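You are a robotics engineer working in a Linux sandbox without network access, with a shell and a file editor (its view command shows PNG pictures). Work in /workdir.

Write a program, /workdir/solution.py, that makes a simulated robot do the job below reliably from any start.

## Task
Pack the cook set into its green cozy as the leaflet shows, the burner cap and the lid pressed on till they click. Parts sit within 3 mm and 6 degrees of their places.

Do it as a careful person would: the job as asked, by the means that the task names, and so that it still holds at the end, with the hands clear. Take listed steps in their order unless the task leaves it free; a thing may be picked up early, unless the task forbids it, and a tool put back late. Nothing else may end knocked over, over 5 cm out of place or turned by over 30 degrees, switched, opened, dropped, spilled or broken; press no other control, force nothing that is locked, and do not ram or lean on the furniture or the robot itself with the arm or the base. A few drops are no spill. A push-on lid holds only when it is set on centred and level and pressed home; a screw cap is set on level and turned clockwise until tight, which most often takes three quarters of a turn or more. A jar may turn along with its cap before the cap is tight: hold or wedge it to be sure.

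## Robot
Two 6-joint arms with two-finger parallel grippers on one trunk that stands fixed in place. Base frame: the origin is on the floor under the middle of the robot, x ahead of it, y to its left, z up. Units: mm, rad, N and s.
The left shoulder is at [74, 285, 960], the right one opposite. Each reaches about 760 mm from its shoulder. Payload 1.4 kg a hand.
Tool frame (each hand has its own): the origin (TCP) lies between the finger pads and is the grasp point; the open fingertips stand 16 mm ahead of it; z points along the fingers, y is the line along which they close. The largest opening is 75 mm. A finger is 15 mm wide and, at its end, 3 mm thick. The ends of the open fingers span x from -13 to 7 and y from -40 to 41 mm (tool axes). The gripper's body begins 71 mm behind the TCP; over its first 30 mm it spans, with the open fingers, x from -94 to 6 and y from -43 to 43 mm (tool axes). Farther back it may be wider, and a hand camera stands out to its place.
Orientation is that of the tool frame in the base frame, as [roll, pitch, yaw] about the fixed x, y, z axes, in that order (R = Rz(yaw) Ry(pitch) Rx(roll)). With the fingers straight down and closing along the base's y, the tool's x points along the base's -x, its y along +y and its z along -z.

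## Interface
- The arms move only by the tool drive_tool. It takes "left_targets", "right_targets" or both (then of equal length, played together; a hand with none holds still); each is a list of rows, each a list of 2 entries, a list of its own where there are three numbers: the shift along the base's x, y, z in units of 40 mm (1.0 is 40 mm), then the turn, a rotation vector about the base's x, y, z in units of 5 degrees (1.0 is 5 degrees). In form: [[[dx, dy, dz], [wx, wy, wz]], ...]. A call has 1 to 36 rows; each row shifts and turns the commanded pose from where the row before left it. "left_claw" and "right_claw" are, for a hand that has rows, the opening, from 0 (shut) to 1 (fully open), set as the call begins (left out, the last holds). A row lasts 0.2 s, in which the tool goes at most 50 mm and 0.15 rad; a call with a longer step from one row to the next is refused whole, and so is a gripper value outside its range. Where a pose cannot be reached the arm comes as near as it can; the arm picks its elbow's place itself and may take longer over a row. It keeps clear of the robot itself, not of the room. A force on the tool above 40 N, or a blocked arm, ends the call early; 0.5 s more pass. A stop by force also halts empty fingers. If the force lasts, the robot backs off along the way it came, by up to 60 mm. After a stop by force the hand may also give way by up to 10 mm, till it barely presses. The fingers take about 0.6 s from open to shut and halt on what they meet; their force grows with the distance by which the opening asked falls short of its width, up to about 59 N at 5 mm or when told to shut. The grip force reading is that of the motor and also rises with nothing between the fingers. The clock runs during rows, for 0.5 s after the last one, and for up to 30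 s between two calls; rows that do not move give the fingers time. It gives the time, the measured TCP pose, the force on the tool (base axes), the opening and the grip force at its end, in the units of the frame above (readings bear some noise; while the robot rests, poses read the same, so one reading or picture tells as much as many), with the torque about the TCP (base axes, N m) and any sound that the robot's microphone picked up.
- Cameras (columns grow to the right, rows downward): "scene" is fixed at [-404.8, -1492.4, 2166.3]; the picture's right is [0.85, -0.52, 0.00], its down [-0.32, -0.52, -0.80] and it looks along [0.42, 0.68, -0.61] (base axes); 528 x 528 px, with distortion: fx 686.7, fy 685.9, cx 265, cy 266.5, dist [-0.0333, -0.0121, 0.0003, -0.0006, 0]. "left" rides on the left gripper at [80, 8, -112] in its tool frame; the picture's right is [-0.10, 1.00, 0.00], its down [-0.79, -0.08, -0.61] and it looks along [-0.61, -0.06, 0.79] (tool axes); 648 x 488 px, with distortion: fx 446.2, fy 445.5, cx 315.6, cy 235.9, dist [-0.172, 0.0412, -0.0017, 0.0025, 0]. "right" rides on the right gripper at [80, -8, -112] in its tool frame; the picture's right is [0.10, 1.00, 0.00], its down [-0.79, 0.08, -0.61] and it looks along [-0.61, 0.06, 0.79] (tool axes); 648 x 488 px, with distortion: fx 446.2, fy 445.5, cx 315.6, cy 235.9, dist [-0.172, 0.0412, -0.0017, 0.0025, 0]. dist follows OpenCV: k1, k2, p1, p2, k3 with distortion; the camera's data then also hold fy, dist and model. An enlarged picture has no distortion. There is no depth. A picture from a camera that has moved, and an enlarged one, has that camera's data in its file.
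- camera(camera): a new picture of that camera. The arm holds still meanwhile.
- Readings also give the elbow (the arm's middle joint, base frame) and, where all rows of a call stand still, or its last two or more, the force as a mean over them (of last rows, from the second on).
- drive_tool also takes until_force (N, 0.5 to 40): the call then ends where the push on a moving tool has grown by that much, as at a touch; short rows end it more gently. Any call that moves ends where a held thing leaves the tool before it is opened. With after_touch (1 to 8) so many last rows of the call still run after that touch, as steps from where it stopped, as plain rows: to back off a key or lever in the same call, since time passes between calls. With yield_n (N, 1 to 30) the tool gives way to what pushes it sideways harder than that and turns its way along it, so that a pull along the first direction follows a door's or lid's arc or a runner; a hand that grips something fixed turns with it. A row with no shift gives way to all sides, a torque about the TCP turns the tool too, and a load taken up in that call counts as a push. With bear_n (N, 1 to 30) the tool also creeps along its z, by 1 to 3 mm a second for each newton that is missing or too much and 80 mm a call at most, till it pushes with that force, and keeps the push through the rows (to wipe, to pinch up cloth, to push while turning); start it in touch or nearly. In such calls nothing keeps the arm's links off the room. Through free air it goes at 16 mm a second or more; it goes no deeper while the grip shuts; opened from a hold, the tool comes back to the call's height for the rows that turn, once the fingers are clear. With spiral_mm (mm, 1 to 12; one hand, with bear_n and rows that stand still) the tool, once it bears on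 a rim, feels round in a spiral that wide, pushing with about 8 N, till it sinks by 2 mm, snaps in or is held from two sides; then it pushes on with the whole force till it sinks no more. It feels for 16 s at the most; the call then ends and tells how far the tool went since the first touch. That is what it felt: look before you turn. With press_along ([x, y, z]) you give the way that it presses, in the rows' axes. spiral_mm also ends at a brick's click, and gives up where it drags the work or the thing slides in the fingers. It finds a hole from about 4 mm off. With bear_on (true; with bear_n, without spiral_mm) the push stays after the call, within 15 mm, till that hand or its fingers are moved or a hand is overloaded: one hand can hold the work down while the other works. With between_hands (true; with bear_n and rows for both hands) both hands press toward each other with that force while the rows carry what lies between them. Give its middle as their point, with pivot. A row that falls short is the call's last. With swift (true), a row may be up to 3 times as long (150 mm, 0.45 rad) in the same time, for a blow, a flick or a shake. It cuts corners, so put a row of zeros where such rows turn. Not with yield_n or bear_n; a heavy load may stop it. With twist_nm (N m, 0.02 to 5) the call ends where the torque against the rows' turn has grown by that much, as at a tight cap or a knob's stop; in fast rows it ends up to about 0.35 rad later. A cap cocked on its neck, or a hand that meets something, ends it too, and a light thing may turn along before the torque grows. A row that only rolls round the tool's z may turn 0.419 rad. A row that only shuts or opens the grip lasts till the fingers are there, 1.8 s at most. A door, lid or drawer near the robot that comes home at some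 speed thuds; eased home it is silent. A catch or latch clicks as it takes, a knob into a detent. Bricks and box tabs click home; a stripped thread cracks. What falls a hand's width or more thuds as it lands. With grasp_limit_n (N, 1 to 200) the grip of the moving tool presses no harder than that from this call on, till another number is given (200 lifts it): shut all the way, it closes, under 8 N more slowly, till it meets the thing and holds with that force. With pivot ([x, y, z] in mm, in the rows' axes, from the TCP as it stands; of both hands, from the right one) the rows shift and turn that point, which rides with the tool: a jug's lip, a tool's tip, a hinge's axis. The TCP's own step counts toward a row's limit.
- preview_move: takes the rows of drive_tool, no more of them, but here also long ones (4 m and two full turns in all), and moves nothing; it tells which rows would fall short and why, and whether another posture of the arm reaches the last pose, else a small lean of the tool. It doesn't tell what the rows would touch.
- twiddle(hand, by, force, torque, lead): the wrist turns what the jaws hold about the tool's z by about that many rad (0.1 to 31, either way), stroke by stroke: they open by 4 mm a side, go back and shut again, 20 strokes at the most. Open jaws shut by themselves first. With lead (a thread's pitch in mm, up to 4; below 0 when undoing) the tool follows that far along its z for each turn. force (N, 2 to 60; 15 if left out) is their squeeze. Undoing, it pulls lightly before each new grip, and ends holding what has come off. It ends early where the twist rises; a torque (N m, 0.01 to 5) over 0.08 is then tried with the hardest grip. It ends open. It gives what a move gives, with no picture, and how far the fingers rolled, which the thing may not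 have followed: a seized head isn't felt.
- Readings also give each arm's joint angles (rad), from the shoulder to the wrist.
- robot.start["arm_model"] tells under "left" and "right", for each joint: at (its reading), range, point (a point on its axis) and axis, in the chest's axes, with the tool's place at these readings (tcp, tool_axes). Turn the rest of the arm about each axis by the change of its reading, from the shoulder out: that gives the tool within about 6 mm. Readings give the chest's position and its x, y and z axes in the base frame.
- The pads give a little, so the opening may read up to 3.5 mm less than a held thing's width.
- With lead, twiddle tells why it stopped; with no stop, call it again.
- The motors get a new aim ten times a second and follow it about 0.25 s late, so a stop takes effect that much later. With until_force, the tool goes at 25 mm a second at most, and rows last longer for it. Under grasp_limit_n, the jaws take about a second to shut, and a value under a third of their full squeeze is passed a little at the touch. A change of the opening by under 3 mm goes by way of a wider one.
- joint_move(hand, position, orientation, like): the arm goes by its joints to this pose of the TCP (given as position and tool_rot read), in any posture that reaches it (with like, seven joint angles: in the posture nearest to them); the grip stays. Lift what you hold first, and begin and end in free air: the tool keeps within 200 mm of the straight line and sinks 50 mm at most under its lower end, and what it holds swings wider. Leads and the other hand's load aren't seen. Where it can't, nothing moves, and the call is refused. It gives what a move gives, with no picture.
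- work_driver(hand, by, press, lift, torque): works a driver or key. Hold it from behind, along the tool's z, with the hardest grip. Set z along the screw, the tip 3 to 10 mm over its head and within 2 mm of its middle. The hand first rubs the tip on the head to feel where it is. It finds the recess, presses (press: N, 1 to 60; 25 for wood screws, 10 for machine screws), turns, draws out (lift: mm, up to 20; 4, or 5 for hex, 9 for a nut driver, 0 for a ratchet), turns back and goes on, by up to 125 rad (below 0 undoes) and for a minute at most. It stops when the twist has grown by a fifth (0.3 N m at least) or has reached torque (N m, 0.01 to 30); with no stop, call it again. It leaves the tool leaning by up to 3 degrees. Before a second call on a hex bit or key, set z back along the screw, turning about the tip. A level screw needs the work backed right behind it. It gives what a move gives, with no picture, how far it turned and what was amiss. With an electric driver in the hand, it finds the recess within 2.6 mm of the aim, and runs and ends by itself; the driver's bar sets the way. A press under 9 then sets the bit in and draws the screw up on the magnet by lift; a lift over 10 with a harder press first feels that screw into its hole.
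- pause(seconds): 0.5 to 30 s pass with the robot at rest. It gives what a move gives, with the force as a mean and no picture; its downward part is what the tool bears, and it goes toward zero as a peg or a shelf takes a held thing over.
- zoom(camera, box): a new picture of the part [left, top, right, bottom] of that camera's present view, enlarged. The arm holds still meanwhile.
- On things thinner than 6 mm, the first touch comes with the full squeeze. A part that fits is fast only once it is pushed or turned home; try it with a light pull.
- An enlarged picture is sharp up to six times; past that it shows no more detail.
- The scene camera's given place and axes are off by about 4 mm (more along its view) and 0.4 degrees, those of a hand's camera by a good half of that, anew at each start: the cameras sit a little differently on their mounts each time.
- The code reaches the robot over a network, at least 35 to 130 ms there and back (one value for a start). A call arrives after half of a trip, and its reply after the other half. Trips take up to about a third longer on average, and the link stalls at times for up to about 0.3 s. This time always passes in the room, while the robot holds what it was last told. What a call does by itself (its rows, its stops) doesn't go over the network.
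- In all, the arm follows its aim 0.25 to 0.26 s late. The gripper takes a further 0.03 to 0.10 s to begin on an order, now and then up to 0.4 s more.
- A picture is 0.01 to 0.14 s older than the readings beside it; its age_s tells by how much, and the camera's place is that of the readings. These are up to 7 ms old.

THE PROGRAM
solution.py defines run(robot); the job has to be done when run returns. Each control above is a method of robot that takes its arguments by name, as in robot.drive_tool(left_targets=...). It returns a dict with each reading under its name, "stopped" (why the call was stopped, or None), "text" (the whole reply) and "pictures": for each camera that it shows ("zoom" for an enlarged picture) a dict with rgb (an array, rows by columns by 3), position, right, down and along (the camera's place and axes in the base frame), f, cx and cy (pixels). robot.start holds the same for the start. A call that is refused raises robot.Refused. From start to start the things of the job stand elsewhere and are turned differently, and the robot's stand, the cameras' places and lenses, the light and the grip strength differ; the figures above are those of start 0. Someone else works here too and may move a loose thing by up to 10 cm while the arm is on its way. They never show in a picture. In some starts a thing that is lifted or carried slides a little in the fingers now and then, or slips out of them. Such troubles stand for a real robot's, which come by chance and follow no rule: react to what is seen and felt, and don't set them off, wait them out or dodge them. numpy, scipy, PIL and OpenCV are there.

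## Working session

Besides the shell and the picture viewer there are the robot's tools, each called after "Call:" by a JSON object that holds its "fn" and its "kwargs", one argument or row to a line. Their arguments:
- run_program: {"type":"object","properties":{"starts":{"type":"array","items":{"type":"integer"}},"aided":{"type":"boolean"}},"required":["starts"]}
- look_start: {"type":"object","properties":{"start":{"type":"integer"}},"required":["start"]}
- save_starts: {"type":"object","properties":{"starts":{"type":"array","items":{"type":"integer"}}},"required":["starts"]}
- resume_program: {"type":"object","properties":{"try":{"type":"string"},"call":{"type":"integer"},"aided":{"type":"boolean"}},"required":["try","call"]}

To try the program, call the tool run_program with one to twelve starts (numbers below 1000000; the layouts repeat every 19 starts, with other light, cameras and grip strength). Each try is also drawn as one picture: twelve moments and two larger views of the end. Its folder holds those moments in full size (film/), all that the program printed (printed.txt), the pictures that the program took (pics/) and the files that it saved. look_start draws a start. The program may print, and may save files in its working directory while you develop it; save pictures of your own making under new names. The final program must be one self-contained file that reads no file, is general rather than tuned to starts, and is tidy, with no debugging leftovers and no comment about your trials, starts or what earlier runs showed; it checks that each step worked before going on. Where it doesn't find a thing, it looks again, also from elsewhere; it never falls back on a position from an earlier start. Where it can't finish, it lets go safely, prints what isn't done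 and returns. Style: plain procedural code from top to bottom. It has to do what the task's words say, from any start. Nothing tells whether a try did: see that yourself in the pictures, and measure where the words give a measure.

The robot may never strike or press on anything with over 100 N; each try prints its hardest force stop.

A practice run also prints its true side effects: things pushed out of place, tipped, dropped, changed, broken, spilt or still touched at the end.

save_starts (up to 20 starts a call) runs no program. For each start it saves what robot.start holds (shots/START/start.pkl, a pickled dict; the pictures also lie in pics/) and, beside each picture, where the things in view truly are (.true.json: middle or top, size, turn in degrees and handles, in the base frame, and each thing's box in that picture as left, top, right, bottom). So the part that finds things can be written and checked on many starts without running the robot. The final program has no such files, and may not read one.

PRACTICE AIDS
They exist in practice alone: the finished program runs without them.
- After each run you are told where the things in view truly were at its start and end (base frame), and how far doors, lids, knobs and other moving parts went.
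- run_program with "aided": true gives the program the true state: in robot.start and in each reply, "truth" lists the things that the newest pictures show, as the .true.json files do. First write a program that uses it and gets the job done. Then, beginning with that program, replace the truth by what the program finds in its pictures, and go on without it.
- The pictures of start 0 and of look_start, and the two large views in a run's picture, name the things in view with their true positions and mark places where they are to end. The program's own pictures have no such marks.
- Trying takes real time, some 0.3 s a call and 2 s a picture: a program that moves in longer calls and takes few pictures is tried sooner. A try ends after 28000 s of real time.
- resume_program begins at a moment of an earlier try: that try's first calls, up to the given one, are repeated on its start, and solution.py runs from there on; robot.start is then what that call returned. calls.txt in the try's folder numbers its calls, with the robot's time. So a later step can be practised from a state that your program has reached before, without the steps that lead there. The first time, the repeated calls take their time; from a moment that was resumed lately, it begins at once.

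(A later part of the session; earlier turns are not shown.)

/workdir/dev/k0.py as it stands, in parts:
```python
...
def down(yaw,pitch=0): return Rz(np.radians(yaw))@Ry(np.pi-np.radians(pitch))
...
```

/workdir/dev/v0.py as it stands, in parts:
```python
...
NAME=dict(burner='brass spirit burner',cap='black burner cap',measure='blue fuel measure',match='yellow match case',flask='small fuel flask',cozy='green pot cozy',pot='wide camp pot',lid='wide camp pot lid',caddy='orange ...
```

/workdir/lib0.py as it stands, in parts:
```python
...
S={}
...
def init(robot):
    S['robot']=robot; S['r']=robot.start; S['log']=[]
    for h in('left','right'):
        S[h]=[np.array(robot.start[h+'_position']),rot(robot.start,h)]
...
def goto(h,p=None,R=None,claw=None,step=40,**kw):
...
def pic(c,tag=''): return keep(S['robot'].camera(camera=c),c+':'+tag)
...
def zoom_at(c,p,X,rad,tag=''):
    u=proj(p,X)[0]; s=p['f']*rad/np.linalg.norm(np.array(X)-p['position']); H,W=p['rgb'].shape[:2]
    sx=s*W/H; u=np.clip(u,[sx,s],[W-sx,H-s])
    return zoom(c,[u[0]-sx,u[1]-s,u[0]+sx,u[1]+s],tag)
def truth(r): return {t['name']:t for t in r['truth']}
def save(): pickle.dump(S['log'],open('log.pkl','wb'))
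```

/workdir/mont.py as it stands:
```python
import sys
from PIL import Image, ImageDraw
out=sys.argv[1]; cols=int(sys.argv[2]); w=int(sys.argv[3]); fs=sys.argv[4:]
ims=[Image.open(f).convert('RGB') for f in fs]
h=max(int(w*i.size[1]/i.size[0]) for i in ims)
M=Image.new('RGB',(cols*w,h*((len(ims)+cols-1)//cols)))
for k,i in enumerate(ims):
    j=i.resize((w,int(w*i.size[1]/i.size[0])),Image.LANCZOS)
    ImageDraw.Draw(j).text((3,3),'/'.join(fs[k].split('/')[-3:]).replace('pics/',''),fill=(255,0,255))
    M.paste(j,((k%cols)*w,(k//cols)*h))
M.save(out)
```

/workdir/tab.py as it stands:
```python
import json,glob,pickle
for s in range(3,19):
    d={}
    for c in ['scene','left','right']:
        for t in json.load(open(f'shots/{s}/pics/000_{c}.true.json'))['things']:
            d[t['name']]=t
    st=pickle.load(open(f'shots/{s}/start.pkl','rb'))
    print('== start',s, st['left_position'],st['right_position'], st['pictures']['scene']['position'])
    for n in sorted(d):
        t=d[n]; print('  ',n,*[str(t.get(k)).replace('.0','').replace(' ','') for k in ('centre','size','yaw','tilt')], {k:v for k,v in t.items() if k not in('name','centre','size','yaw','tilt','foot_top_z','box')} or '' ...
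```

```bash
cd /workdir
cat > solution.py <<'E'
import sys,io,contextlib; sys.path[:0]=['/workdir','/workdir/dev']
import lib0; from lib0 import init,goto,pic,zoom_at,truth,save,S
from k0 import *
def run(robot):
  with open('log.txt','w') as f, contextlib.redirect_stdout(f):
    init(robot); tr=truth(robot.start); sc=robot.start['pictures']['scene']; c=np.array(tr[NAME['cozy']]['centre'])
    goto('left',[250,420,960],down(30))
    h='right'
    # web onto the cozy's near rim, seen from the side by the scene camera
    for dx in(18,36):
        P=np.array([c[0]-77-dx,c[1],830]); goto(h,P,down(0),0); goto(h)
        for k in range(16):
            z=(800 if dx==18 else 786)-2*k; r=goto(h,[P[0],P[1],z]); r=goto(h)
            if r['right_position'][2]-z>9: break
        zoom_at('scene',sc,[c[0]-77,c[1],790],45); pic(h); goto(h,P)
    # push the cozy from the side
    P=np.array([c[0]-30,c[1]-100,830]); goto(h,P); goto(h,P-[0,0,50])
    for k in range(10): goto(h,P+[0,20+3*k,-50])
    goto(h,P-[0,0,50]); goto(h,P); pic(h); print(S['log'][-1]['truth'])
    # dither
    rng=np.random.default_rng(0)
    for k in range(6):
        p=np.array([420,-150,880])+rng.uniform(-50,50,3); goto(h,p,down(0))
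        amp=[0,6,-5,4,-3,2,-1,0.5,0]; d=np.array([.6,.6,.8])
        r=robot.drive_tool(right_targets=[[list(d*(b-a)/40),[0,0,0]] for a,b in zip(amp,amp[1:])]); print('  dither',(np.array(r['right_position'])-p).round(1))
    save()
E
```

```text
(no output)
```

Call:
{"fn": "run_program", "kwargs": {
  "starts": [1],
  "aided": true
}}

```text
start 1: the program ran to its end; ended at 82 s after 84 calls; force stops 0; side effects: none; picture: runs/007_start1/film.png
truly, at the start (base frame, mm): wide camp pot middle [324.0, 205.0, 782.0], turned -90.0 degrees; orange caddy middle [311.0, -141.0, 775.0], turned 10.0 degrees; brass spirit burner middle [413.0, -340.0, 768.0], turned 124.0 degrees; small fuel flask middle [292.0, -15.0, 774.0], turned -131.0 degrees; blue fuel measure middle [677.0, -198.0, 761.0], turned -171.0 degrees; yellow match case middle [244.0, -268.0, 774.0], turned -14.0 degrees; black burner cap middle [414.0, -263.0, 756.0], turned 169.0 degrees; wide camp pot lid middle [405.0, 394.0, 761.0], turned 27.0 degrees; green pot cozy middle [404.0, 30.0, 767.0], turned -90.0 degrees; cook set board middle [379.0, 30.0, 744.0], turned -90.0 degrees; cook set leaflet middle [668.0, 114.0, 873.0], turned -85.0 degrees
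truly, at the end (base frame, mm): wide camp pot middle [324.0, 205.0, 782.0], turned -90.0 degrees; orange caddy middle [369.0, -136.0, 775.0], turned 13.0 degrees; brass spirit burner middle [413.0, -340.0, 768.0], turned 124.0 degrees; small fuel flask middle [292.0, -15.0, 774.0], turned -131.0 degrees; blue fuel measure middle [677.0, -198.0, 761.0], turned -171.0 degrees; yellow match case middle [244.0, -268.0, 774.0], turned -14.0 degrees; black burner cap middle [414.0, -263.0, 756.0], turned 169.0 degrees; wide camp pot lid middle [405.0, 394.0, 761.0], turned 28.0 degrees; cook set board middle [379.0, 30.0, 744.0], turned -90.0 degrees; green pot cozy middle [405.0, 51.0, 767.0], turned -91.0 degrees; cook set leaflet middle [668.0, 114.0, 873.0], turned -85.0 degrees
```

```bash
cd /workdir; awk 'NR<4||NR%2==0||NR>50' runs/007*/log.txt | cut -c1-130 | sed 's/ right cmd//; s/ w .*//'; python3 mont.py m.png 3 600 runs/007*/pics/*zoom.png $(ls runs/007*/pics/*right.png | tail -2 | head -1)
```

```text
2.4 left cmd [250. 420. 960.] err [-3.2 -0.2 -1. ] [0.  0.4 0.1] F [-2.8, -2.3, -2.9]
4.8 [309.  30. 830.] err [-1.1  1.   2. ] [0.6 0.1 0. ] F [-5.2, -5.7, 0.2]
5.7 [309.  30. 830.] err [-0.7  1.4  1.7] [0.7 0.1 0.1] F [-2.3, -2.2, -0.2]
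6.5 [309.  30. 800.] err [0.7 2.  2.6] [ 0.6  0.1 -0.1] F [1.2, 2.3, 1.9]
8.1 [309.  30. 798.] err [-0.7  2.   3.1] [0.5 0.3 0. ] F [-6.2, -5.3, 1.2]
9.8 [309.  30. 796.] err [0.  2.7 3.9] [0.7 0.1 0. ] F [0.0, -0.7, 0.6]
11.4 [309.  30. 794.] err [-0.8  2.8  3.6] [0.7 0.1 0.1] F [0.3, -0.8, 0.5]
13.1 [309.  30. 792.] err [0.  2.4 3.8] [0.6 0.1 0. ] F [-0.5, -0.6, 1.6]
14.8 [309.  30. 790.] err [-0.1  2.5  3.9] [0.6 0.1 0. ] F [-0.6, 0.4, -0.5]
16.4 [309.  30. 788.] err [-0.6  2.5  4.2] [0.6 0.1 0. ] F [-2.9, -3.4, 0.9]
18.1 [309.  30. 786.] err [-0.3  3.   6. ] [0.7 0.1 0. ] F [0.6, 0.0, 2.0]
19.7 [309.  30. 784.] err [0.3 2.5 7.9] [0.7 0.1 0. ] F [3.0, 3.8, 2.8]
21.4 [309.  30. 782.] err [-0.4  3.1  9.6] [0.7 0.1 0. ] F [0.1, -0.3, 3.2]
23.5 [309.  30. 830.] err [-3.2 -0.1 -2.5] [0.1 0.6 0.1] F [-0.6, -1.7, -2.7]
25.1 [291.  30. 830.] err [-1.3  0.2 -1.6] [-0.   0.6  0. ] F [1.3, 1.4, -0.5]
27.0 [291.  30. 786.] err [-0.9  0.8  3.5] [0.6 0.1 0. ] F [-0.1, 0.3, 1.2]
28.6 [291.  30. 784.] err [-1.1  0.6  3.6] [0.4 0.2 0. ] F [-1.0, -1.5, 1.1]
30.3 [291.  30. 782.] err [-0.6  1.3  3.4] [ 0.6  0.1 -0. ] F [-1.0, -0.4, 0.9]
31.9 [291.  30. 780.] err [-0.7  1.3  3.5] [ 0.5  0.2 -0. ] F [0.0, 0.6, 0.0]
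33.6 [291.  30. 778.] err [-0.5  1.7  3.3] [ 0.5  0.2 -0. ] F [0.0, -0.9, 1.6]
35.2 [291.  30. 776.] err [-0.4  2.3  3.4] [ 0.5  0.2 -0. ] F [0.8, 0.3, 1.2]
36.9 [291.  30. 774.] err [-0.3  2.2  3.8] [ 0.6  0.1 -0. ] F [0.4, -0.4, 1.6]
38.5 [291.  30. 772.] err [0.  2.  3.4] [ 0.6  0.1 -0. ] F [0.4, -0.2, 0.3]
40.2 [291.  30. 770.] err [0.1 2.4 4.3] [ 0.6 -0.  -0. ] F [-0.3, 0.5, 0.9]
41.8 [291.  30. 768.] err [-0.2  2.4  4.6] [ 0.6  0.1 -0. ] F [0.4, 0.5, 0.8]
43.5 [291.  30. 766.] err [0.  2.4 6.4] [ 0.6  0.1 -0. ] F [0.8, 0.3, 2.0]
45.1 [291.  30. 764.] err [0.  2.4 8. ] [ 0.6  0.1 -0. ] F [0.0, -0.5, 3.0]
45.9 [291.  30. 762.] err [-0.1  2.6  9.7] [ 0.6  0.1 -0. ] F [-0.2, -0.6, 2.2]
46.8 [291.  30. 762.] err [-0.1  2.6  9.6] [ 0.6  0.1 -0. ] F [-0.2, 0.4, 2.1]
48.0 [291.  30. 830.] err [-1.5  0.8 -1.1] [ 0.2  0.4 -0. ] F [-0.5, -2.8, -1.4]
49.5 [374. -70. 830.] err [-1.3  0.7 -0.1] [ 0.2 -0.  -0.2] F [1.2, 2.8, -0.2]
50.5 [374. -70. 780.] err [0.5 2.3 2.2] [ 0.4 -0.3 -0.2] F [0.7, 0.7, 2.0]
51.3 [374. -50. 780.] err [ 0.2 -0.1  1.2] [ 0.3 -0.2 -0. ] F [-2.6, -3.8, -0.9]
52.2 [374. -47. 780.] err [ 1.7 -0.7  1.1] [ 0.4 -0.3  0. ] F [-2.0, -1.9, 0.3]
53.0 [374. -44. 780.] err [ 0.9 -1.1  1.9] [ 0.2 -0.2 -0. ] F [-5.8, -5.0, 0.5]
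53.8 [374. -41. 780.] err [ 0.7 -1.5  2.7] [ 0.1 -0.2 -0. ] F [-2.6, -2.2, 0.5]
54.6 [374. -38. 780.] err [ 1.  -2.4  3. ] [ 0.  -0.1 -0. ] F [-1.7, -1.9, 1.4]
55.5 [374. -35. 780.] err [ 0.9 -1.8  3.3] [ 0.  -0.2  0.1] F [-2.0, -1.9, 0.7]
56.3 [374. -32. 780.] err [ 0.7 -1.6  4. ] [ 0.  -0.2 -0. ] F [-2.5, -1.6, 2.0]
57.1 [374. -29. 780.] err [ 0.7 -2.5  3.8] [-0.1  0.  -0. ] F [-2.4, -3.6, 1.7]
57.9 [374. -26. 780.] err [ 0.5 -2.8  3.8] [-0.1 -0.1 -0. ] F [-2.6, -4.3, 1.8]
58.8 [374. -23. 780.] err [ 0.4 -1.9  3.9] [-0.1 -0.2 -0. ] F [-2.5, -3.5, 1.4]
59.8 [374. -70. 780.] err [ 0.1  1.1 -1.7] [-0.2 -0.1 -0.1] F [4.3, 2.9, -1.7]
60.8 [374. -70. 830.] err [-0.9 -1.2 -3.1] [-0.3  0.2 -0.2] F [6.2, 4.2, -1.6]
[{'name': 'wide camp pot', 'centre': [324.0, 205.0, 782.0], 'size': [140.0, 140.0, 66.0], 'yaw': -90.0, 'tilt': 0, 'foot_top_z': [
62.2 [ 433.7 -173.   834.1] err [ 1.5 -0.4  1.6] [-0.2 -0.9 -0.1] F [-3.8, -0.8, 0.0]
  dither [ 0.5 -0.7  0. ]
65.8 [ 371.7 -118.7  921.3] err [-0.3 -1.2 -3.2] [-0.4  0.2  0.1] F [3.8, 0.5, 0.0]
  dither [ 0.5 -0.  -0.3]
69.1 [ 430.7 -127.1  884.4] err [0.1 0.5 0.8] [-0.1 -0.5 -0.1] F [-9.9, -3.7, -1.2]
  dither [ 0.7  0.2 -0.3]
72.3 [ 463.5 -118.4  830.3] err [0.3 1.1 2.2] [-0.2 -0.3 -0.1] F [-10.8, -3.8, -0.4]
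  dither [ 0.2 -0.4 -0.2]
75.8 [ 455.7 -196.6  903. ] err [ 1.4 -1.1 -2.7] [-0.5 -0.3 -0.1] F [1.1, 0.5, -0.7]
  dither [ 0.3 -1.8 -0.3]
79.2 [ 387.6 -113.7  884.1] err [ 0.7 -0.1 -1.7] [-0.4  0.1  0.1] F [6.7, 2.7, 1.3]
  dither [ 0.3  0.1 -1.4]
```

View /workdir/m.png

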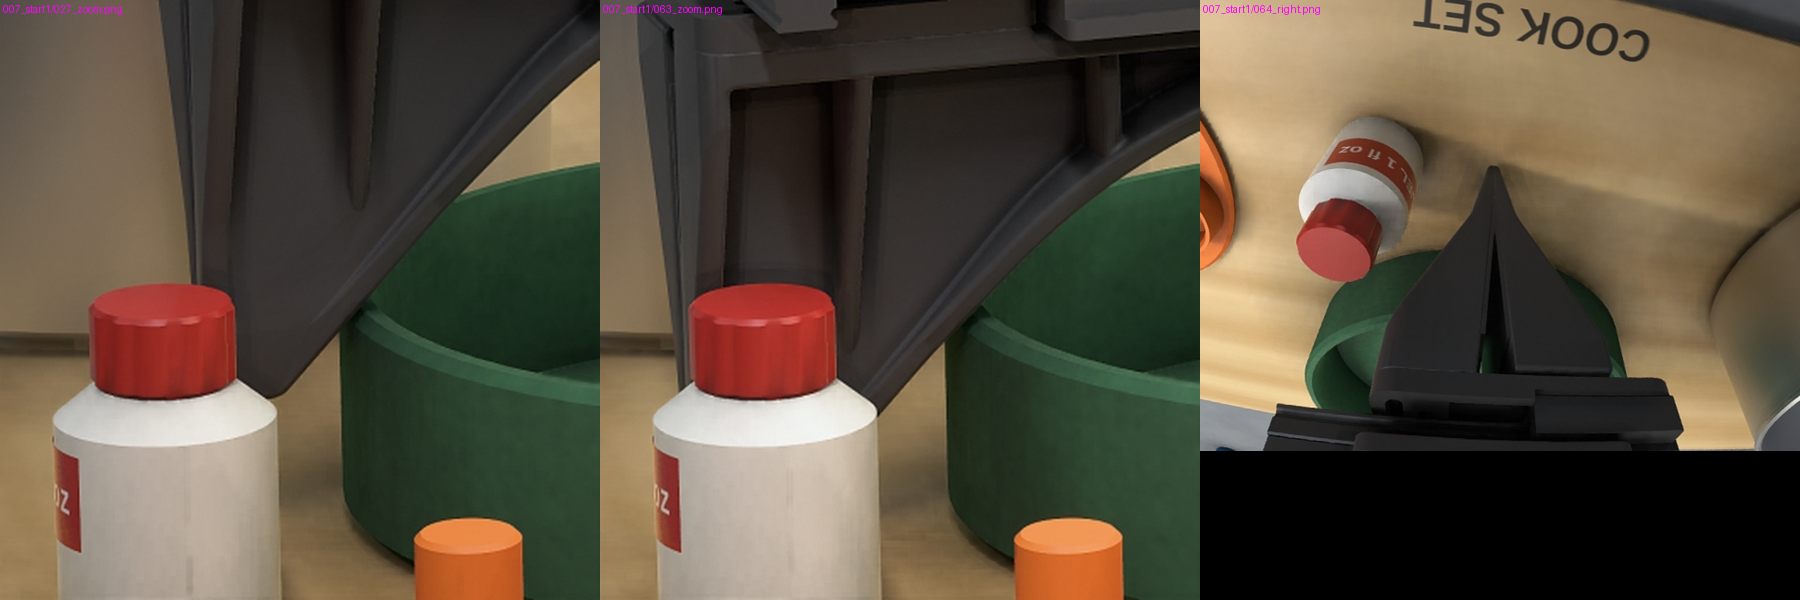

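```bash
cd /workdir && ls -la . dev runs && cat dev/v0.py
```

```text
.:
total 6396
drwxr-xr-x  8 agent agent    4096 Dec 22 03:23 .
drwxr-xr-x 22 root  root     4096 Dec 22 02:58 ..
drwxr-xr-x  2 agent agent    4096 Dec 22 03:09 __pycache__
drwxr-xr-x  3 agent agent    4096 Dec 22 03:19 dev
-rw-r--r--  1 agent agent    2221 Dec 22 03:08 lib0.py
-rw-r--r--  1 agent agent  996269 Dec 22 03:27 m.png
-rw-r--r--  1 agent agent 3479424 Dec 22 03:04 m_scene0.png
-rw-r--r--  1 agent agent 2015094 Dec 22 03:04 m_scene1.png
-rw-r--r--  1 agent agent     513 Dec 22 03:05 mont.py
drwxr-xr-x  2 agent agent    4096 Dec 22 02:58 pics
drwxr-xr-x 10 agent agent    4096 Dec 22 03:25 runs
drwxr-xr-x 21 agent agent    4096 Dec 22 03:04 shots
-rw-r--r--  1 agent agent    1396 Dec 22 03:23 solution.py
drwxr-xr-x  3 agent agent    4096 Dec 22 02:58 start0
-rw-r--r--  1 agent agent     605 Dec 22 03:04 tab.py

dev:
total 226408
drwxr-xr-x 3 agent agent      4096 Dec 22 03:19 .
drwxr-xr-x 8 agent agent      4096 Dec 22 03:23 ..
-rw-r--r-- 1 agent agent 228225374 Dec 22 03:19 D.pkl
-rw-r--r-- 1 agent agent      2730 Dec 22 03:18 M.pkl
drwxr-xr-x 2 agent agent      4096 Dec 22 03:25 __pycache__
-rw-r--r-- 1 agent agent      1360 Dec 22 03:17 c1.py
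-rw-r--r-- 1 agent agent      4432 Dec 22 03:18 c2.py
-rw-r--r-- 1 agent agent      2232 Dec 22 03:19 c3.py
-rw-r--r-- 1 agent agent       835 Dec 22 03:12 g1.py
-rw-r--r-- 1 agent agent       932 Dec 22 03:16 g2.py
-rw-r--r-- 1 agent agent      4948 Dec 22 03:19 k0.py
-rw-r--r-- 1 agent agent   3549779 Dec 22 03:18 m.png
-rw-r--r-- 1 agent agent      5856 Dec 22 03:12 v0.py

runs:
total 40
drwxr-xr-x 10 agent agent 4096 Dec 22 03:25 .
drwxr-xr-x  8 agent agent 4096 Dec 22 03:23 ..
drwxr-xr-x  4 agent agent 4096 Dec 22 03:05 002_start2
drwxr-xr-x  3 agent agent 4096 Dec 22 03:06 003_start13
drwxr-xr-x  4 agent agent 4096 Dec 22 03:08 004_start13
drwxr-xr-x  4 agent agent 4096 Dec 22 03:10 005_start2
drwxr-xr-x  4 agent agent 4096 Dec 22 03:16 006_start12
drwxr-xr-x  4 agent agent 4096 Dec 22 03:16 006_start4
drwxr-xr-x  4 agent agent 4096 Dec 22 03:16 006_start6
drwxr-xr-x  4 agent agent 4096 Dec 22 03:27 007_start1
import numpy as np, cv2, pickle
from scipy.spatial.transform import Rotation as Ro
def unit(v): return v/np.linalg.norm(v,axis=-1,keepdims=True)
def T_(R=np.eye(3),p=(0,0,0)):
    T=np.eye(4); T[:3,:3]=R; T[:3,3]=p; return T
def inv(T): return T_(T[:3,:3].T,-T[:3,:3].T@T[:3,3])
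def app(T,X): return X@T[:3,:3].T+T[:3,3]
def rv(w): return Ro.from_rotvec(w).as_matrix()
def campose(p):
    U,_,V=np.linalg.svd(np.c_[p['right'],p['down'],p['along']]); return T_(U@V,p['position'])
def project(p,X):
    x,y=X[...,0]/X[...,2],X[...,1]/X[...,2]
    if 'dist' in p:
        k1,k2,p1,p2,k3=p['dist']; r2=x*x+y*y; g=1+k1*r2+k2*r2*r2
        x,y=x*g+2*p1*x*y+p2*(r2+2*x*x),y*g+p1*(r2+2*y*y)+2*p2*x*y
    return np.stack([p['cx']+p['f']*x,p['cy']+p.get('fy',p['f'])*y],-1)
def rays(p,uv):
    K=np.array([[p['f'],0,p['cx']],[0,p.get('fy',p['f']),p['cy']],[0,0,1]])
    q=cv2.undistortPointsIter(np.array(uv,float).reshape(-1,1,2),K,np.array(p.get('dist',np.zeros(5))),None,None,(3,20,1e-4)).reshape(-1,2)
    return unit(np.c_[q,np.ones(len(q))])
def hidden(model,X,eye):
    out=np.zeros(len(X),bool); D=unit(eye-X)
    for (cx,cy),prof in model:
        P=X-[cx,cy,0]
        for (r0,z0),(r1,z1) in zip(prof[:-1],prof[1:]):
            if abs(z1-z0)<1e-6:
                t=(z0-P[:,2])/D[:,2]; r=np.hypot(P[:,0]+t*D[:,0],P[:,1]+t*D[:,1])
                out|=(t>0.7)&(r>min(r0,r1))&(r<max(r0,r1)); continue
            k=(r1-r0)/(z1-z0); q=r0+k*(P[:,2]-z0)
            a=D[:,0]**2+D[:,1]**2-(k*D[:,2])**2; b=P[:,0]*D[:,0]+P[:,1]*D[:,1]-q*k*D[:,2]; c=P[:,0]**2+P[:,1]**2-q*q
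            s=b*b-a*c; ok=s>1e-4; s=np.sqrt(np.abs(s))
            for t in((-b+s)/a,(-b-s)/a):
                z=P[:,2]+t*D[:,2]; out|=ok&(t>0.7)&(z>min(z0,z1))&(z<max(z0,z1))
    return out
def edges(model,eye,step=2.0):
    X,Tn,ids=[],[],[]
    for li,((cx,cy),prof) in enumerate(model):
        for i,(r,z) in enumerate(prof):
            if r>0:
                a=np.linspace(0,2*np.pi,int(max(16,2*np.pi*r/step)),endpoint=False)
                X.append(np.c_[cx+r*np.cos(a),cy+r*np.sin(a),0*a+z]); Tn.append(np.c_[-np.sin(a),np.cos(a),0*a]); ids.append(np.c_[0*a+li,0*a+i,0*a,a])
        rho,phi=np.hypot(eye[0]-cx,eye[1]-cy),np.arctan2(eye[1]-cy,eye[0]-cx)
        for i,((r0,z0),(r1,z1)) in enumerate(zip(prof[:-1],prof[1:])):
            if z1-z0>2:
                c=(r0+(r1-r0)/(z1-z0)*(eye[2]-z0))/rho
                if abs(c)<1:
                    for a in(phi+np.arccos(c),phi-np.arccos(c)):
                        n=int(max(2,(z1-z0)/step)); s=(np.arange(n)+.5)/n; r=r0+(r1-r0)*s
                        X.append(np.c_[cx+r*np.cos(a),cy+r*np.sin(a),z0+(z1-z0)*s]); Tn.append(np.tile(unit(np.array([(r1-r0)*np.cos(a),(r1-r0)*np.sin(a),z1-z0])),(n,1))); ids.append(np.c_[0*s+li,0*s+i,s,0*s+a])
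    X,Tn,ids=np.vstack(X),np.vstack(Tn),np.vstack(ids); v=~hidden(model,X,eye)
    return X[v],Tn[v],ids[v]
def logimg(p,s=0.8): return cv2.GaussianBlur(np.log(p['rgb'].astype(np.float32)+20),(0,0),s)
def search(img,uv,n,L):
    s=np.arange(-L-1,L+1.01,0.5); q=(uv[:,None]+n[:,None]*s[None,:,None]).astype(np.float32)
    v=cv2.remap(img,q[...,0],q[...,1],cv2.INTER_LINEAR,borderMode=cv2.BORDER_REPLICATE)
    g=np.linalg.norm(v[:,2:]-v[:,:-2],axis=2); s=s[1:-1]
    a,b,c=g[:,:-2],g[:,1:-1],g[:,2:]; pk=(b>=a)&(b>c)
    pos=s[1:-1]+0.25*(a-c)/np.minimum(a-2*b+c,-1e-9)
    return np.where(pk,pos,0),np.where(pk,b,0)
def match(img,p,Xc,Tc,sig):
    uv=project(p,Xc); t=unit(project(p,Xc+0.1*Tc)-uv); n=np.c_[-t[:,1],t[:,0]]
    pos,g=search(img,uv,n,int(3*sig+1)); w=np.minimum(g,0.08)**2*np.exp(-0.5*(pos/sig)**2)
    H,W=img.shape[:2]; w*=((uv[:,0]>3)&(uv[:,0]<W-4)&(uv[:,1]>3)&(uv[:,1]<H-4))[:,None]
    sw=w.sum(1); return uv,n,(w*pos).sum(1)/(sw+1e-12),sw/(sw+0.02**2)
def fit(p,model,T,sigs=(6,4,3,2,1.5,1,1),mask=None):
    img=logimg(p)
    for sig in sigs:
        X,Tn,_=edges(model,inv(T)[:3,3],step=max(.7,4*T[2,3]/p['f']))
        for it in range(4):
            Xc=app(T,X); uv,n,d,w=match(img,p,Xc,Tn@T[:3,:3].T,sig)
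            if mask is not None: w=w*mask(uv)
            c=Xc.mean(0); J=np.zeros((len(X),6))
            for k in range(3):
                e=np.eye(3)[k]; J[:,k]=((project(p,Xc+0.01*e)-uv)*n).sum(1)/0.01; J[:,3+k]=((project(p,Xc+1e-4*np.cross(e,Xc-c))-uv)*n).sum(1)/1e-4
            x=np.linalg.solve(J.T@(J*w[:,None])+np.diag([1,1,1,400,400,400])*0.5*sig**2,J.T@(w*d))
            T=T_(rv(x[3:]),c+x[:3]-rv(x[3:])@c)@T
    return T,w.mean()
def draw(p,model,T,k=2,im=None):
    X,_,_=edges(model,inv(T)[:3,3],step=max(.5,5*T[2,3]/p['f'])); uv=project(p,app(T,X))
    if im is None: im=cv2.resize(p['rgb'][...,::-1],None,fx=k,fy=k,interpolation=cv2.INTER_CUBIC)
    for u in uv: cv2.circle(im,tuple(int(x) for x in((u+.5)*k*4-2)),3,(255,255,0),-1,cv2.LINE_AA,2)
    return im
def well(x,y,ro,ri,h=15,c=1): return ((x,y),[(ro,3),(ro,h),(ri+c,h),(ri,h-c),(ri,3)])
M={'burner':[((0,0),[(0,0),(21,0),(22,1),(22,30),(19.8,30),(19.8,37),(18.8,38),(13,38),(13,6),(0,6)])],
'cap':[((0,0),[(22.5,0),(22.5,12.5),(21.3,13.5),(0,13.5)])],
'measure':[((0,0),[(0,0),(12,0),(13,1),(13,42),(12,42),(12,1.5),(0,1.5)])],
'match':[((0,0),[(0,0),(10,0),(11,1),(11,40),(11,42),(11,50),(10,51),(0,51)])],
'flask':[((0,0),[(0,0),(14.5,0),(16,1.5),(16,35),(12,39),(9,41),(11,41),(11,50),(10,51),(0,51)])],
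'cozy':[((0,0),[(0,0),(76,0),(77,1),(77,35),(76,36),(73,36),(71,34),(71,3),(0,3)])],
'pot':[((0,0),[(0,0),(67,0),(69,2),(69,64),(70,65.9),(67.5,66),(67.5,1.5),(0,1.5)])],
'lid':[((0,0),[(0,0),(67,0),(67,8),(71.5,8),(71.5,10),(9,10),(9,25),(0,25)])],
'caddy':[((0,0),[(0,0),(65.5,0),(65.5,2),(64.5,3),(7,3),(7,51),(6,52),(0,52)])]}
NAME=dict(burner='brass spirit burner',cap='black burner cap',measure='blue fuel measure',match='yellow match case',flask='small fuel flask',cozy='green pot cozy',pot='wide camp pot',lid='wide camp pot lid',caddy='orange caddy')
```

```bash
cd /workdir && cat dev/k0.py && cat lib0.py && cat tab.py && cat mont.py
```

```text
from v0 import *
SIDE={'right':1,'left':-1}
LO=np.array([-2.583,-1.536,0.035,-1.536,0.035,-2.059]); HI=np.array([3.019,2.059,3.054,1.536,3.107,2.059])
UP,FORE,BEND,WR,TOOL=264.0,252.24,0.2402,74.0,np.array([44.0,0,166.4])
def Rx(a): return rv([a,0,0])
def Ry(a): return rv([0,a,0])
def Rz(a): return rv([0,0,a])
def fk(h,q,frames=False):
    s=SIDE[h]; F=[]
    T=T_(Rz(s*q[0]),[60,-300*s,960]); F.append(T)
    T=T@T_(Ry(q[1]),[20,0,0]); F.append(T)
    T=T@T_(Ry(q[2]-BEND),[0,0,UP]); F.append(T)
    T=T@T_(Ry(q[3]+BEND),[0,0,FORE]); F.append(T)
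    T=T@T_(Rx(s*(q[4]-np.pi/2)),[0,0,WR]); F.append(T)
    T=T@T_(Rz(s*q[5])); F.append(T)
    T=T@T_(p=TOOL)
    return (T,F) if frames else T
def ik(h,T):
    s=SIDE[h]; W=T[:3,3]-T[:3,:3]@TOOL-[60,-300*s,960]; a=np.arctan2(W[1],W[0]); R=Rz(-a)@T[:3,:3]
    p=np.arctan2(R[0,2],R[2,2])%(2*np.pi); b=-np.arcsin(R[1,2]); r=np.arctan2(R[1,0],R[1,1])
    x,z=np.hypot(W[0],W[1])-20-WR*np.sin(p),W[2]-WR*np.cos(p); d=np.hypot(x,z)
    c=(d*d-UP**2-FORE**2)/(2*UP*FORE); e=np.arccos(np.clip(c,-1,1))
    q2=np.arctan2(x,z)-np.arctan2(FORE*np.sin(e),UP+FORE*np.cos(e))
    return np.array([s*a,q2,e+BEND,p-q2-e-BEND,np.pi/2+s*b,s*r]),UP+FORE-d
def ok(h,T,m=0.06):
    q,d=ik(h,T); return d>6 and (q>LO+m).all() and (q<HI-m).all()
def q6(r,h): return np.delete(r[h+'_joint angles'],2)
def readT(r,h): return T_(Ro.from_euler('xyz',r[h+'_tool_rot']).as_matrix(),r[h+'_position'])
def down(yaw,pitch=0): return Rz(np.radians(yaw))@Ry(np.pi-np.radians(pitch))
if __name__=='__main__':
    for l in pickle.load(open('../runs/005_start2/log.pkl','rb')):
        if 'zoom' in l['tag']: continue
        for h in SIDE:
            q=q6(l['r'],h); T=readT(l['r'],h); print(h,(fk(h,q)-T)[:3,3].round(1),(ik(h,T)[0]-q).round(3),round(ik(h,T)[1]))
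        print((inv(readT(l['r'],l['tag'].split(':')[0]))@campose(l['pic']))[:3].round(3).tolist())
def mount(h):
    s=-SIDE[h]; al=unit(np.array([-0.612,-0.061*s,0.789])); ri=unit(np.array([-0.0975*s,0.995,0])); ri=unit(ri-al*(ri@al)); return T_(np.c_[ri,np.cross(al,ri),al],[80,8*s,-112])
def hand_pieces(w):
    P=[]
    for s in(1,-1):
        a=[(6,16,3),(-5,16,3),(6,-14,8),(-34,-14,8)]; b=[(6,-14,8),(-34,-14,8),(6,-55,24),(6,-72,24),(-60,-35,16),(-60,-72,24)]; c=[(-60,-35,16),(-60,-72,24),(-95,-43,20),(-95,-56,24)]
        for q in(a,b,c): P.append(np.array([(x,s*(w/2+t*k),z) for x,z,t in q for k in(0,1)],float))
    P.append(np.array([(x,y,z) for x in(-94,8) for y in(-44,44) for z in(-101,-62)],float))
    return P
def hand_mask(p,h,w,margin=3.0):
    H,W=p['rgb'].shape[:2]; m=np.zeros((H,W),np.uint8); Ti=inv(mount(h))
    for P in hand_pieces(w):
        X=app(Ti,(P[:,None]+margin*np.r_[np.eye(3),-np.eye(3)]).reshape(-1,3)); X[:,2]=np.maximum(X[:,2],5)
        hull=cv2.convexHull((X[:,:2]/X[:,2:]).astype(np.float32))[:,0]; s=np.linspace(0,1,8)[:,None,None]
        xy=(hull*(1-s)+np.roll(hull,-1,0)*s).transpose(1,0,2).reshape(-1,2).clip(-1.3,1.3)
        cv2.fillPoly(m,[np.round(project(p,np.c_[xy,np.ones(len(xy))])).astype(np.int32)],1)
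    return m
def lookup(m): return lambda uv: 1-m[np.clip(uv[:,1],0,m.shape[0]-1).astype(int),np.clip(uv[:,0],0,m.shape[1]-1).astype(int)]
def slide(p,model,T,m,rad=60):
    img=logimg(p,1.5); gx,gy=cv2.Sobel(img,-1,1,0)/8,cv2.Sobel(img,-1,0,1)/8
    O=[np.pad(np.minimum(np.linalg.norm(gx*np.cos(a)+gy*np.sin(a),axis=2),0.04)*(1-m)+0.005*m,rad+1) for a in np.arange(12)*np.pi/12]
    O=[o-0.8*O[(k+6)%12] for k,o in enumerate(O)]
    X,Tn,_=edges(model,inv(T)[:3,3],step=5*T[2,3]/p['f']); Xc=app(T,X); uv=project(p,Xc); t=project(p,Xc+0.1*Tn@T[:3,:3].T)-uv
    k=np.round((np.arctan2(t[:,1],t[:,0])+np.pi/2)/np.pi*12).astype(int)%12; Sx=np.zeros((2*rad+1,2*rad+1)); H,W=m.shape
    for (u,v),o in zip(np.round(uv).astype(int),k):
        if 0<=u<W and 0<=v<H: Sx+=O[o][v+1:v+2*rad+2,u+1:u+2*rad+2]
    j,i=np.unravel_index(cv2.GaussianBlur(Sx,(0,0),1.5).argmax(),Sx.shape); c=uv.mean(0); a,b=rays(p,[c,c+[i-rad,j-rad]])
    return T_(rv(np.cross(a,b)))@T
def well(x,y,r): return ((x,y),[(r+3.5,2.4),(r+3.5,15.3),(r+2,15.3),(r+0.75,12.8),(r+0.75,2.4)])
M={'burner':[((0,0),[(0,0.2),(21,0.2),(22,1.5),(22,30),(19.6,30),(19.6,36.1),(18.5,38),(13,38),(13,6),(0,6)])],
'cap':[((0,0),[(22.5,-0.1),(22.5,11.9),(21.2,13.5),(0,13.5)])],
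'measure':[((0,0),[(0,0.1),(12,0.1),(13,1.1),(13,42),(12,42),(12,1.9),(0,1.9)])],
'match':[((0,0),[(0,0),(10,0),(11,0.9),(11,40.7),(11,50.1),(10.4,51),(0,51)])],
'flask':[((0,0),[(0,0.2),(14.5,0.2),(16,1.8),(16,33.9),(10.4,39.7),(10.4,50),(9.7,51),(0,51)])],
'cozy':[((0,0),[(76,1.4),(77,2.7),(77,34.1),(75.5,36),(73,36),(73,2.8),(0,2.8)])],
'pot':[((0,0),[(66.3,1.6),(68.7,3.4),(68.7,64.6),(70,66.2),(67.4,66),(67.4,2.6),(65.9,1.6),(0,1.6)])],
'lid':[((0,0),[(67,0),(67,6.8),(71.5,6.8),(71.5,7.7),(10.7,7.7),(10.7,23.7),(9.7,25),(0,25)])],
'caddy':[((0,0),[(65.5,0.6),(65.5,2.3),(7,2.4),(7,51),(6.4,52),(0,52)]),well(-36,0,22),well(18,38,16),well(44,-4,13),well(10,-42,11)]}
import numpy as np, pickle, json, cv2
from scipy.spatial.transform import Rotation as Ro
S={}
def rot(r,h): return Ro.from_euler('xyz',r[h+'_tool_rot']).as_matrix()
def init(robot):
    S['robot']=robot; S['r']=robot.start; S['log']=[]
    for h in('left','right'):
        S[h]=[np.array(robot.start[h+'_position']),rot(robot.start,h)]
def down(yaw,pitch=0,roll=0):
    return Ro.from_euler('z',yaw,degrees=True).as_matrix()@Ro.from_euler('y',-pitch,degrees=True).as_matrix()@Ro.from_euler('x',roll,degrees=True).as_matrix()@np.diag([-1.,1,-1])
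def goto(h,p=None,R=None,claw=None,step=40,**kw):
    p0,R0=S[h]; p=p0 if p is None else np.array(p,float); R=R0 if R is None else R
    d=p-p0; w=np.degrees(Ro.from_matrix(R@R0.T).as_rotvec())
    n=int(max(1,np.ceil(np.linalg.norm(d)/step),np.ceil(np.linalg.norm(w)/8)))
    a={h+'_targets':[[list(d/40/n),list(w/5/n)]]*n}
    if claw is not None: a[h+'_claw']=claw
    r=S['robot'].drive_tool(**a,**kw); S['r']=r; S[h]=[p,R]
    print(r['t'],h,'cmd',p.round(1),'err',(np.array(r[h+'_position'])-p).round(1),np.degrees(Ro.from_matrix(rot(r,h)@R.T).as_rotvec()).round(1),'F',r[h+'_ft_force'],'w',r[h+'_width'],r['stopped'])
    return r
def keep(r,tag):
    p=list(r['pictures'].values())[0]
    S['log'].append(dict(tag=tag,pic=p,r={k:v for k,v in S['r'].items() if k not in('pictures','text')},truth=r.get('truth')))
    return p
def pic(c,tag=''): return keep(S['robot'].camera(camera=c),c+':'+tag)
def proj(p,X):
    X=np.atleast_2d(X)-p['position']; x=X@p['right']/(X@p['along']); y=X@p['down']/(X@p['along'])
    if 'dist' in p:
        k1,k2,p1,p2,k3=p['dist']; r2=x*x+y*y; g=1+k1*r2+k2*r2*r2
        x,y=x*g+2*p1*x*y+p2*(r2+2*x*x),y*g+p1*(r2+2*y*y)+2*p2*x*y
    return np.c_[p['cx']+p['f']*x,p['cy']+p.get('fy',p['f'])*y]
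def zoom(c,box,tag=''): return keep(S['robot'].zoom(camera=c,box=[int(b) for b in box]),c+':zoom:'+tag)
def zoom_at(c,p,X,rad,tag=''):
    u=proj(p,X)[0]; s=p['f']*rad/np.linalg.norm(np.array(X)-p['position']); H,W=p['rgb'].shape[:2]
    sx=s*W/H; u=np.clip(u,[sx,s],[W-sx,H-s])
    return zoom(c,[u[0]-sx,u[1]-s,u[0]+sx,u[1]+s],tag)
def truth(r): return {t['name']:t for t in r['truth']}
def save(): pickle.dump(S['log'],open('log.pkl','wb'))
import json,glob,pickle
for s in range(3,19):
    d={}
    for c in ['scene','left','right']:
        for t in json.load(open(f'shots/{s}/pics/000_{c}.true.json'))['things']:
            d[t['name']]=t
    st=pickle.load(open(f'shots/{s}/start.pkl','rb'))
    print('== start',s, st['left_position'],st['right_position'], st['pictures']['scene']['position'])
    for n in sorted(d):
        t=d[n]; print('  ',n,*[str(t.get(k)).replace('.0','').replace(' ','') for k in ('centre','size','yaw','tilt')], {k:v for k,v in t.items() if k not in('name','centre','size','yaw','tilt','foot_top_z','box')} or '')
import sys
from PIL import Image, ImageDraw
out=sys.argv[1]; cols=int(sys.argv[2]); w=int(sys.argv[3]); fs=sys.argv[4:]
ims=[Image.open(f).convert('RGB') for f in fs]
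h=max(int(w*i.size[1]/i.size[0]) for i in ims)
M=Image.new('RGB',(cols*w,h*((len(ims)+cols-1)//cols)))
for k,i in enumerate(ims):
    j=i.resize((w,int(w*i.size[1]/i.size[0])),Image.LANCZOS)
    ImageDraw.Draw(j).text((3,3),'/'.join(fs[k].split('/')[-3:]).replace('pics/',''),fill=(255,0,255))
    M.paste(j,((k%cols)*w,(k//cols)*h))
M.save(out)
```

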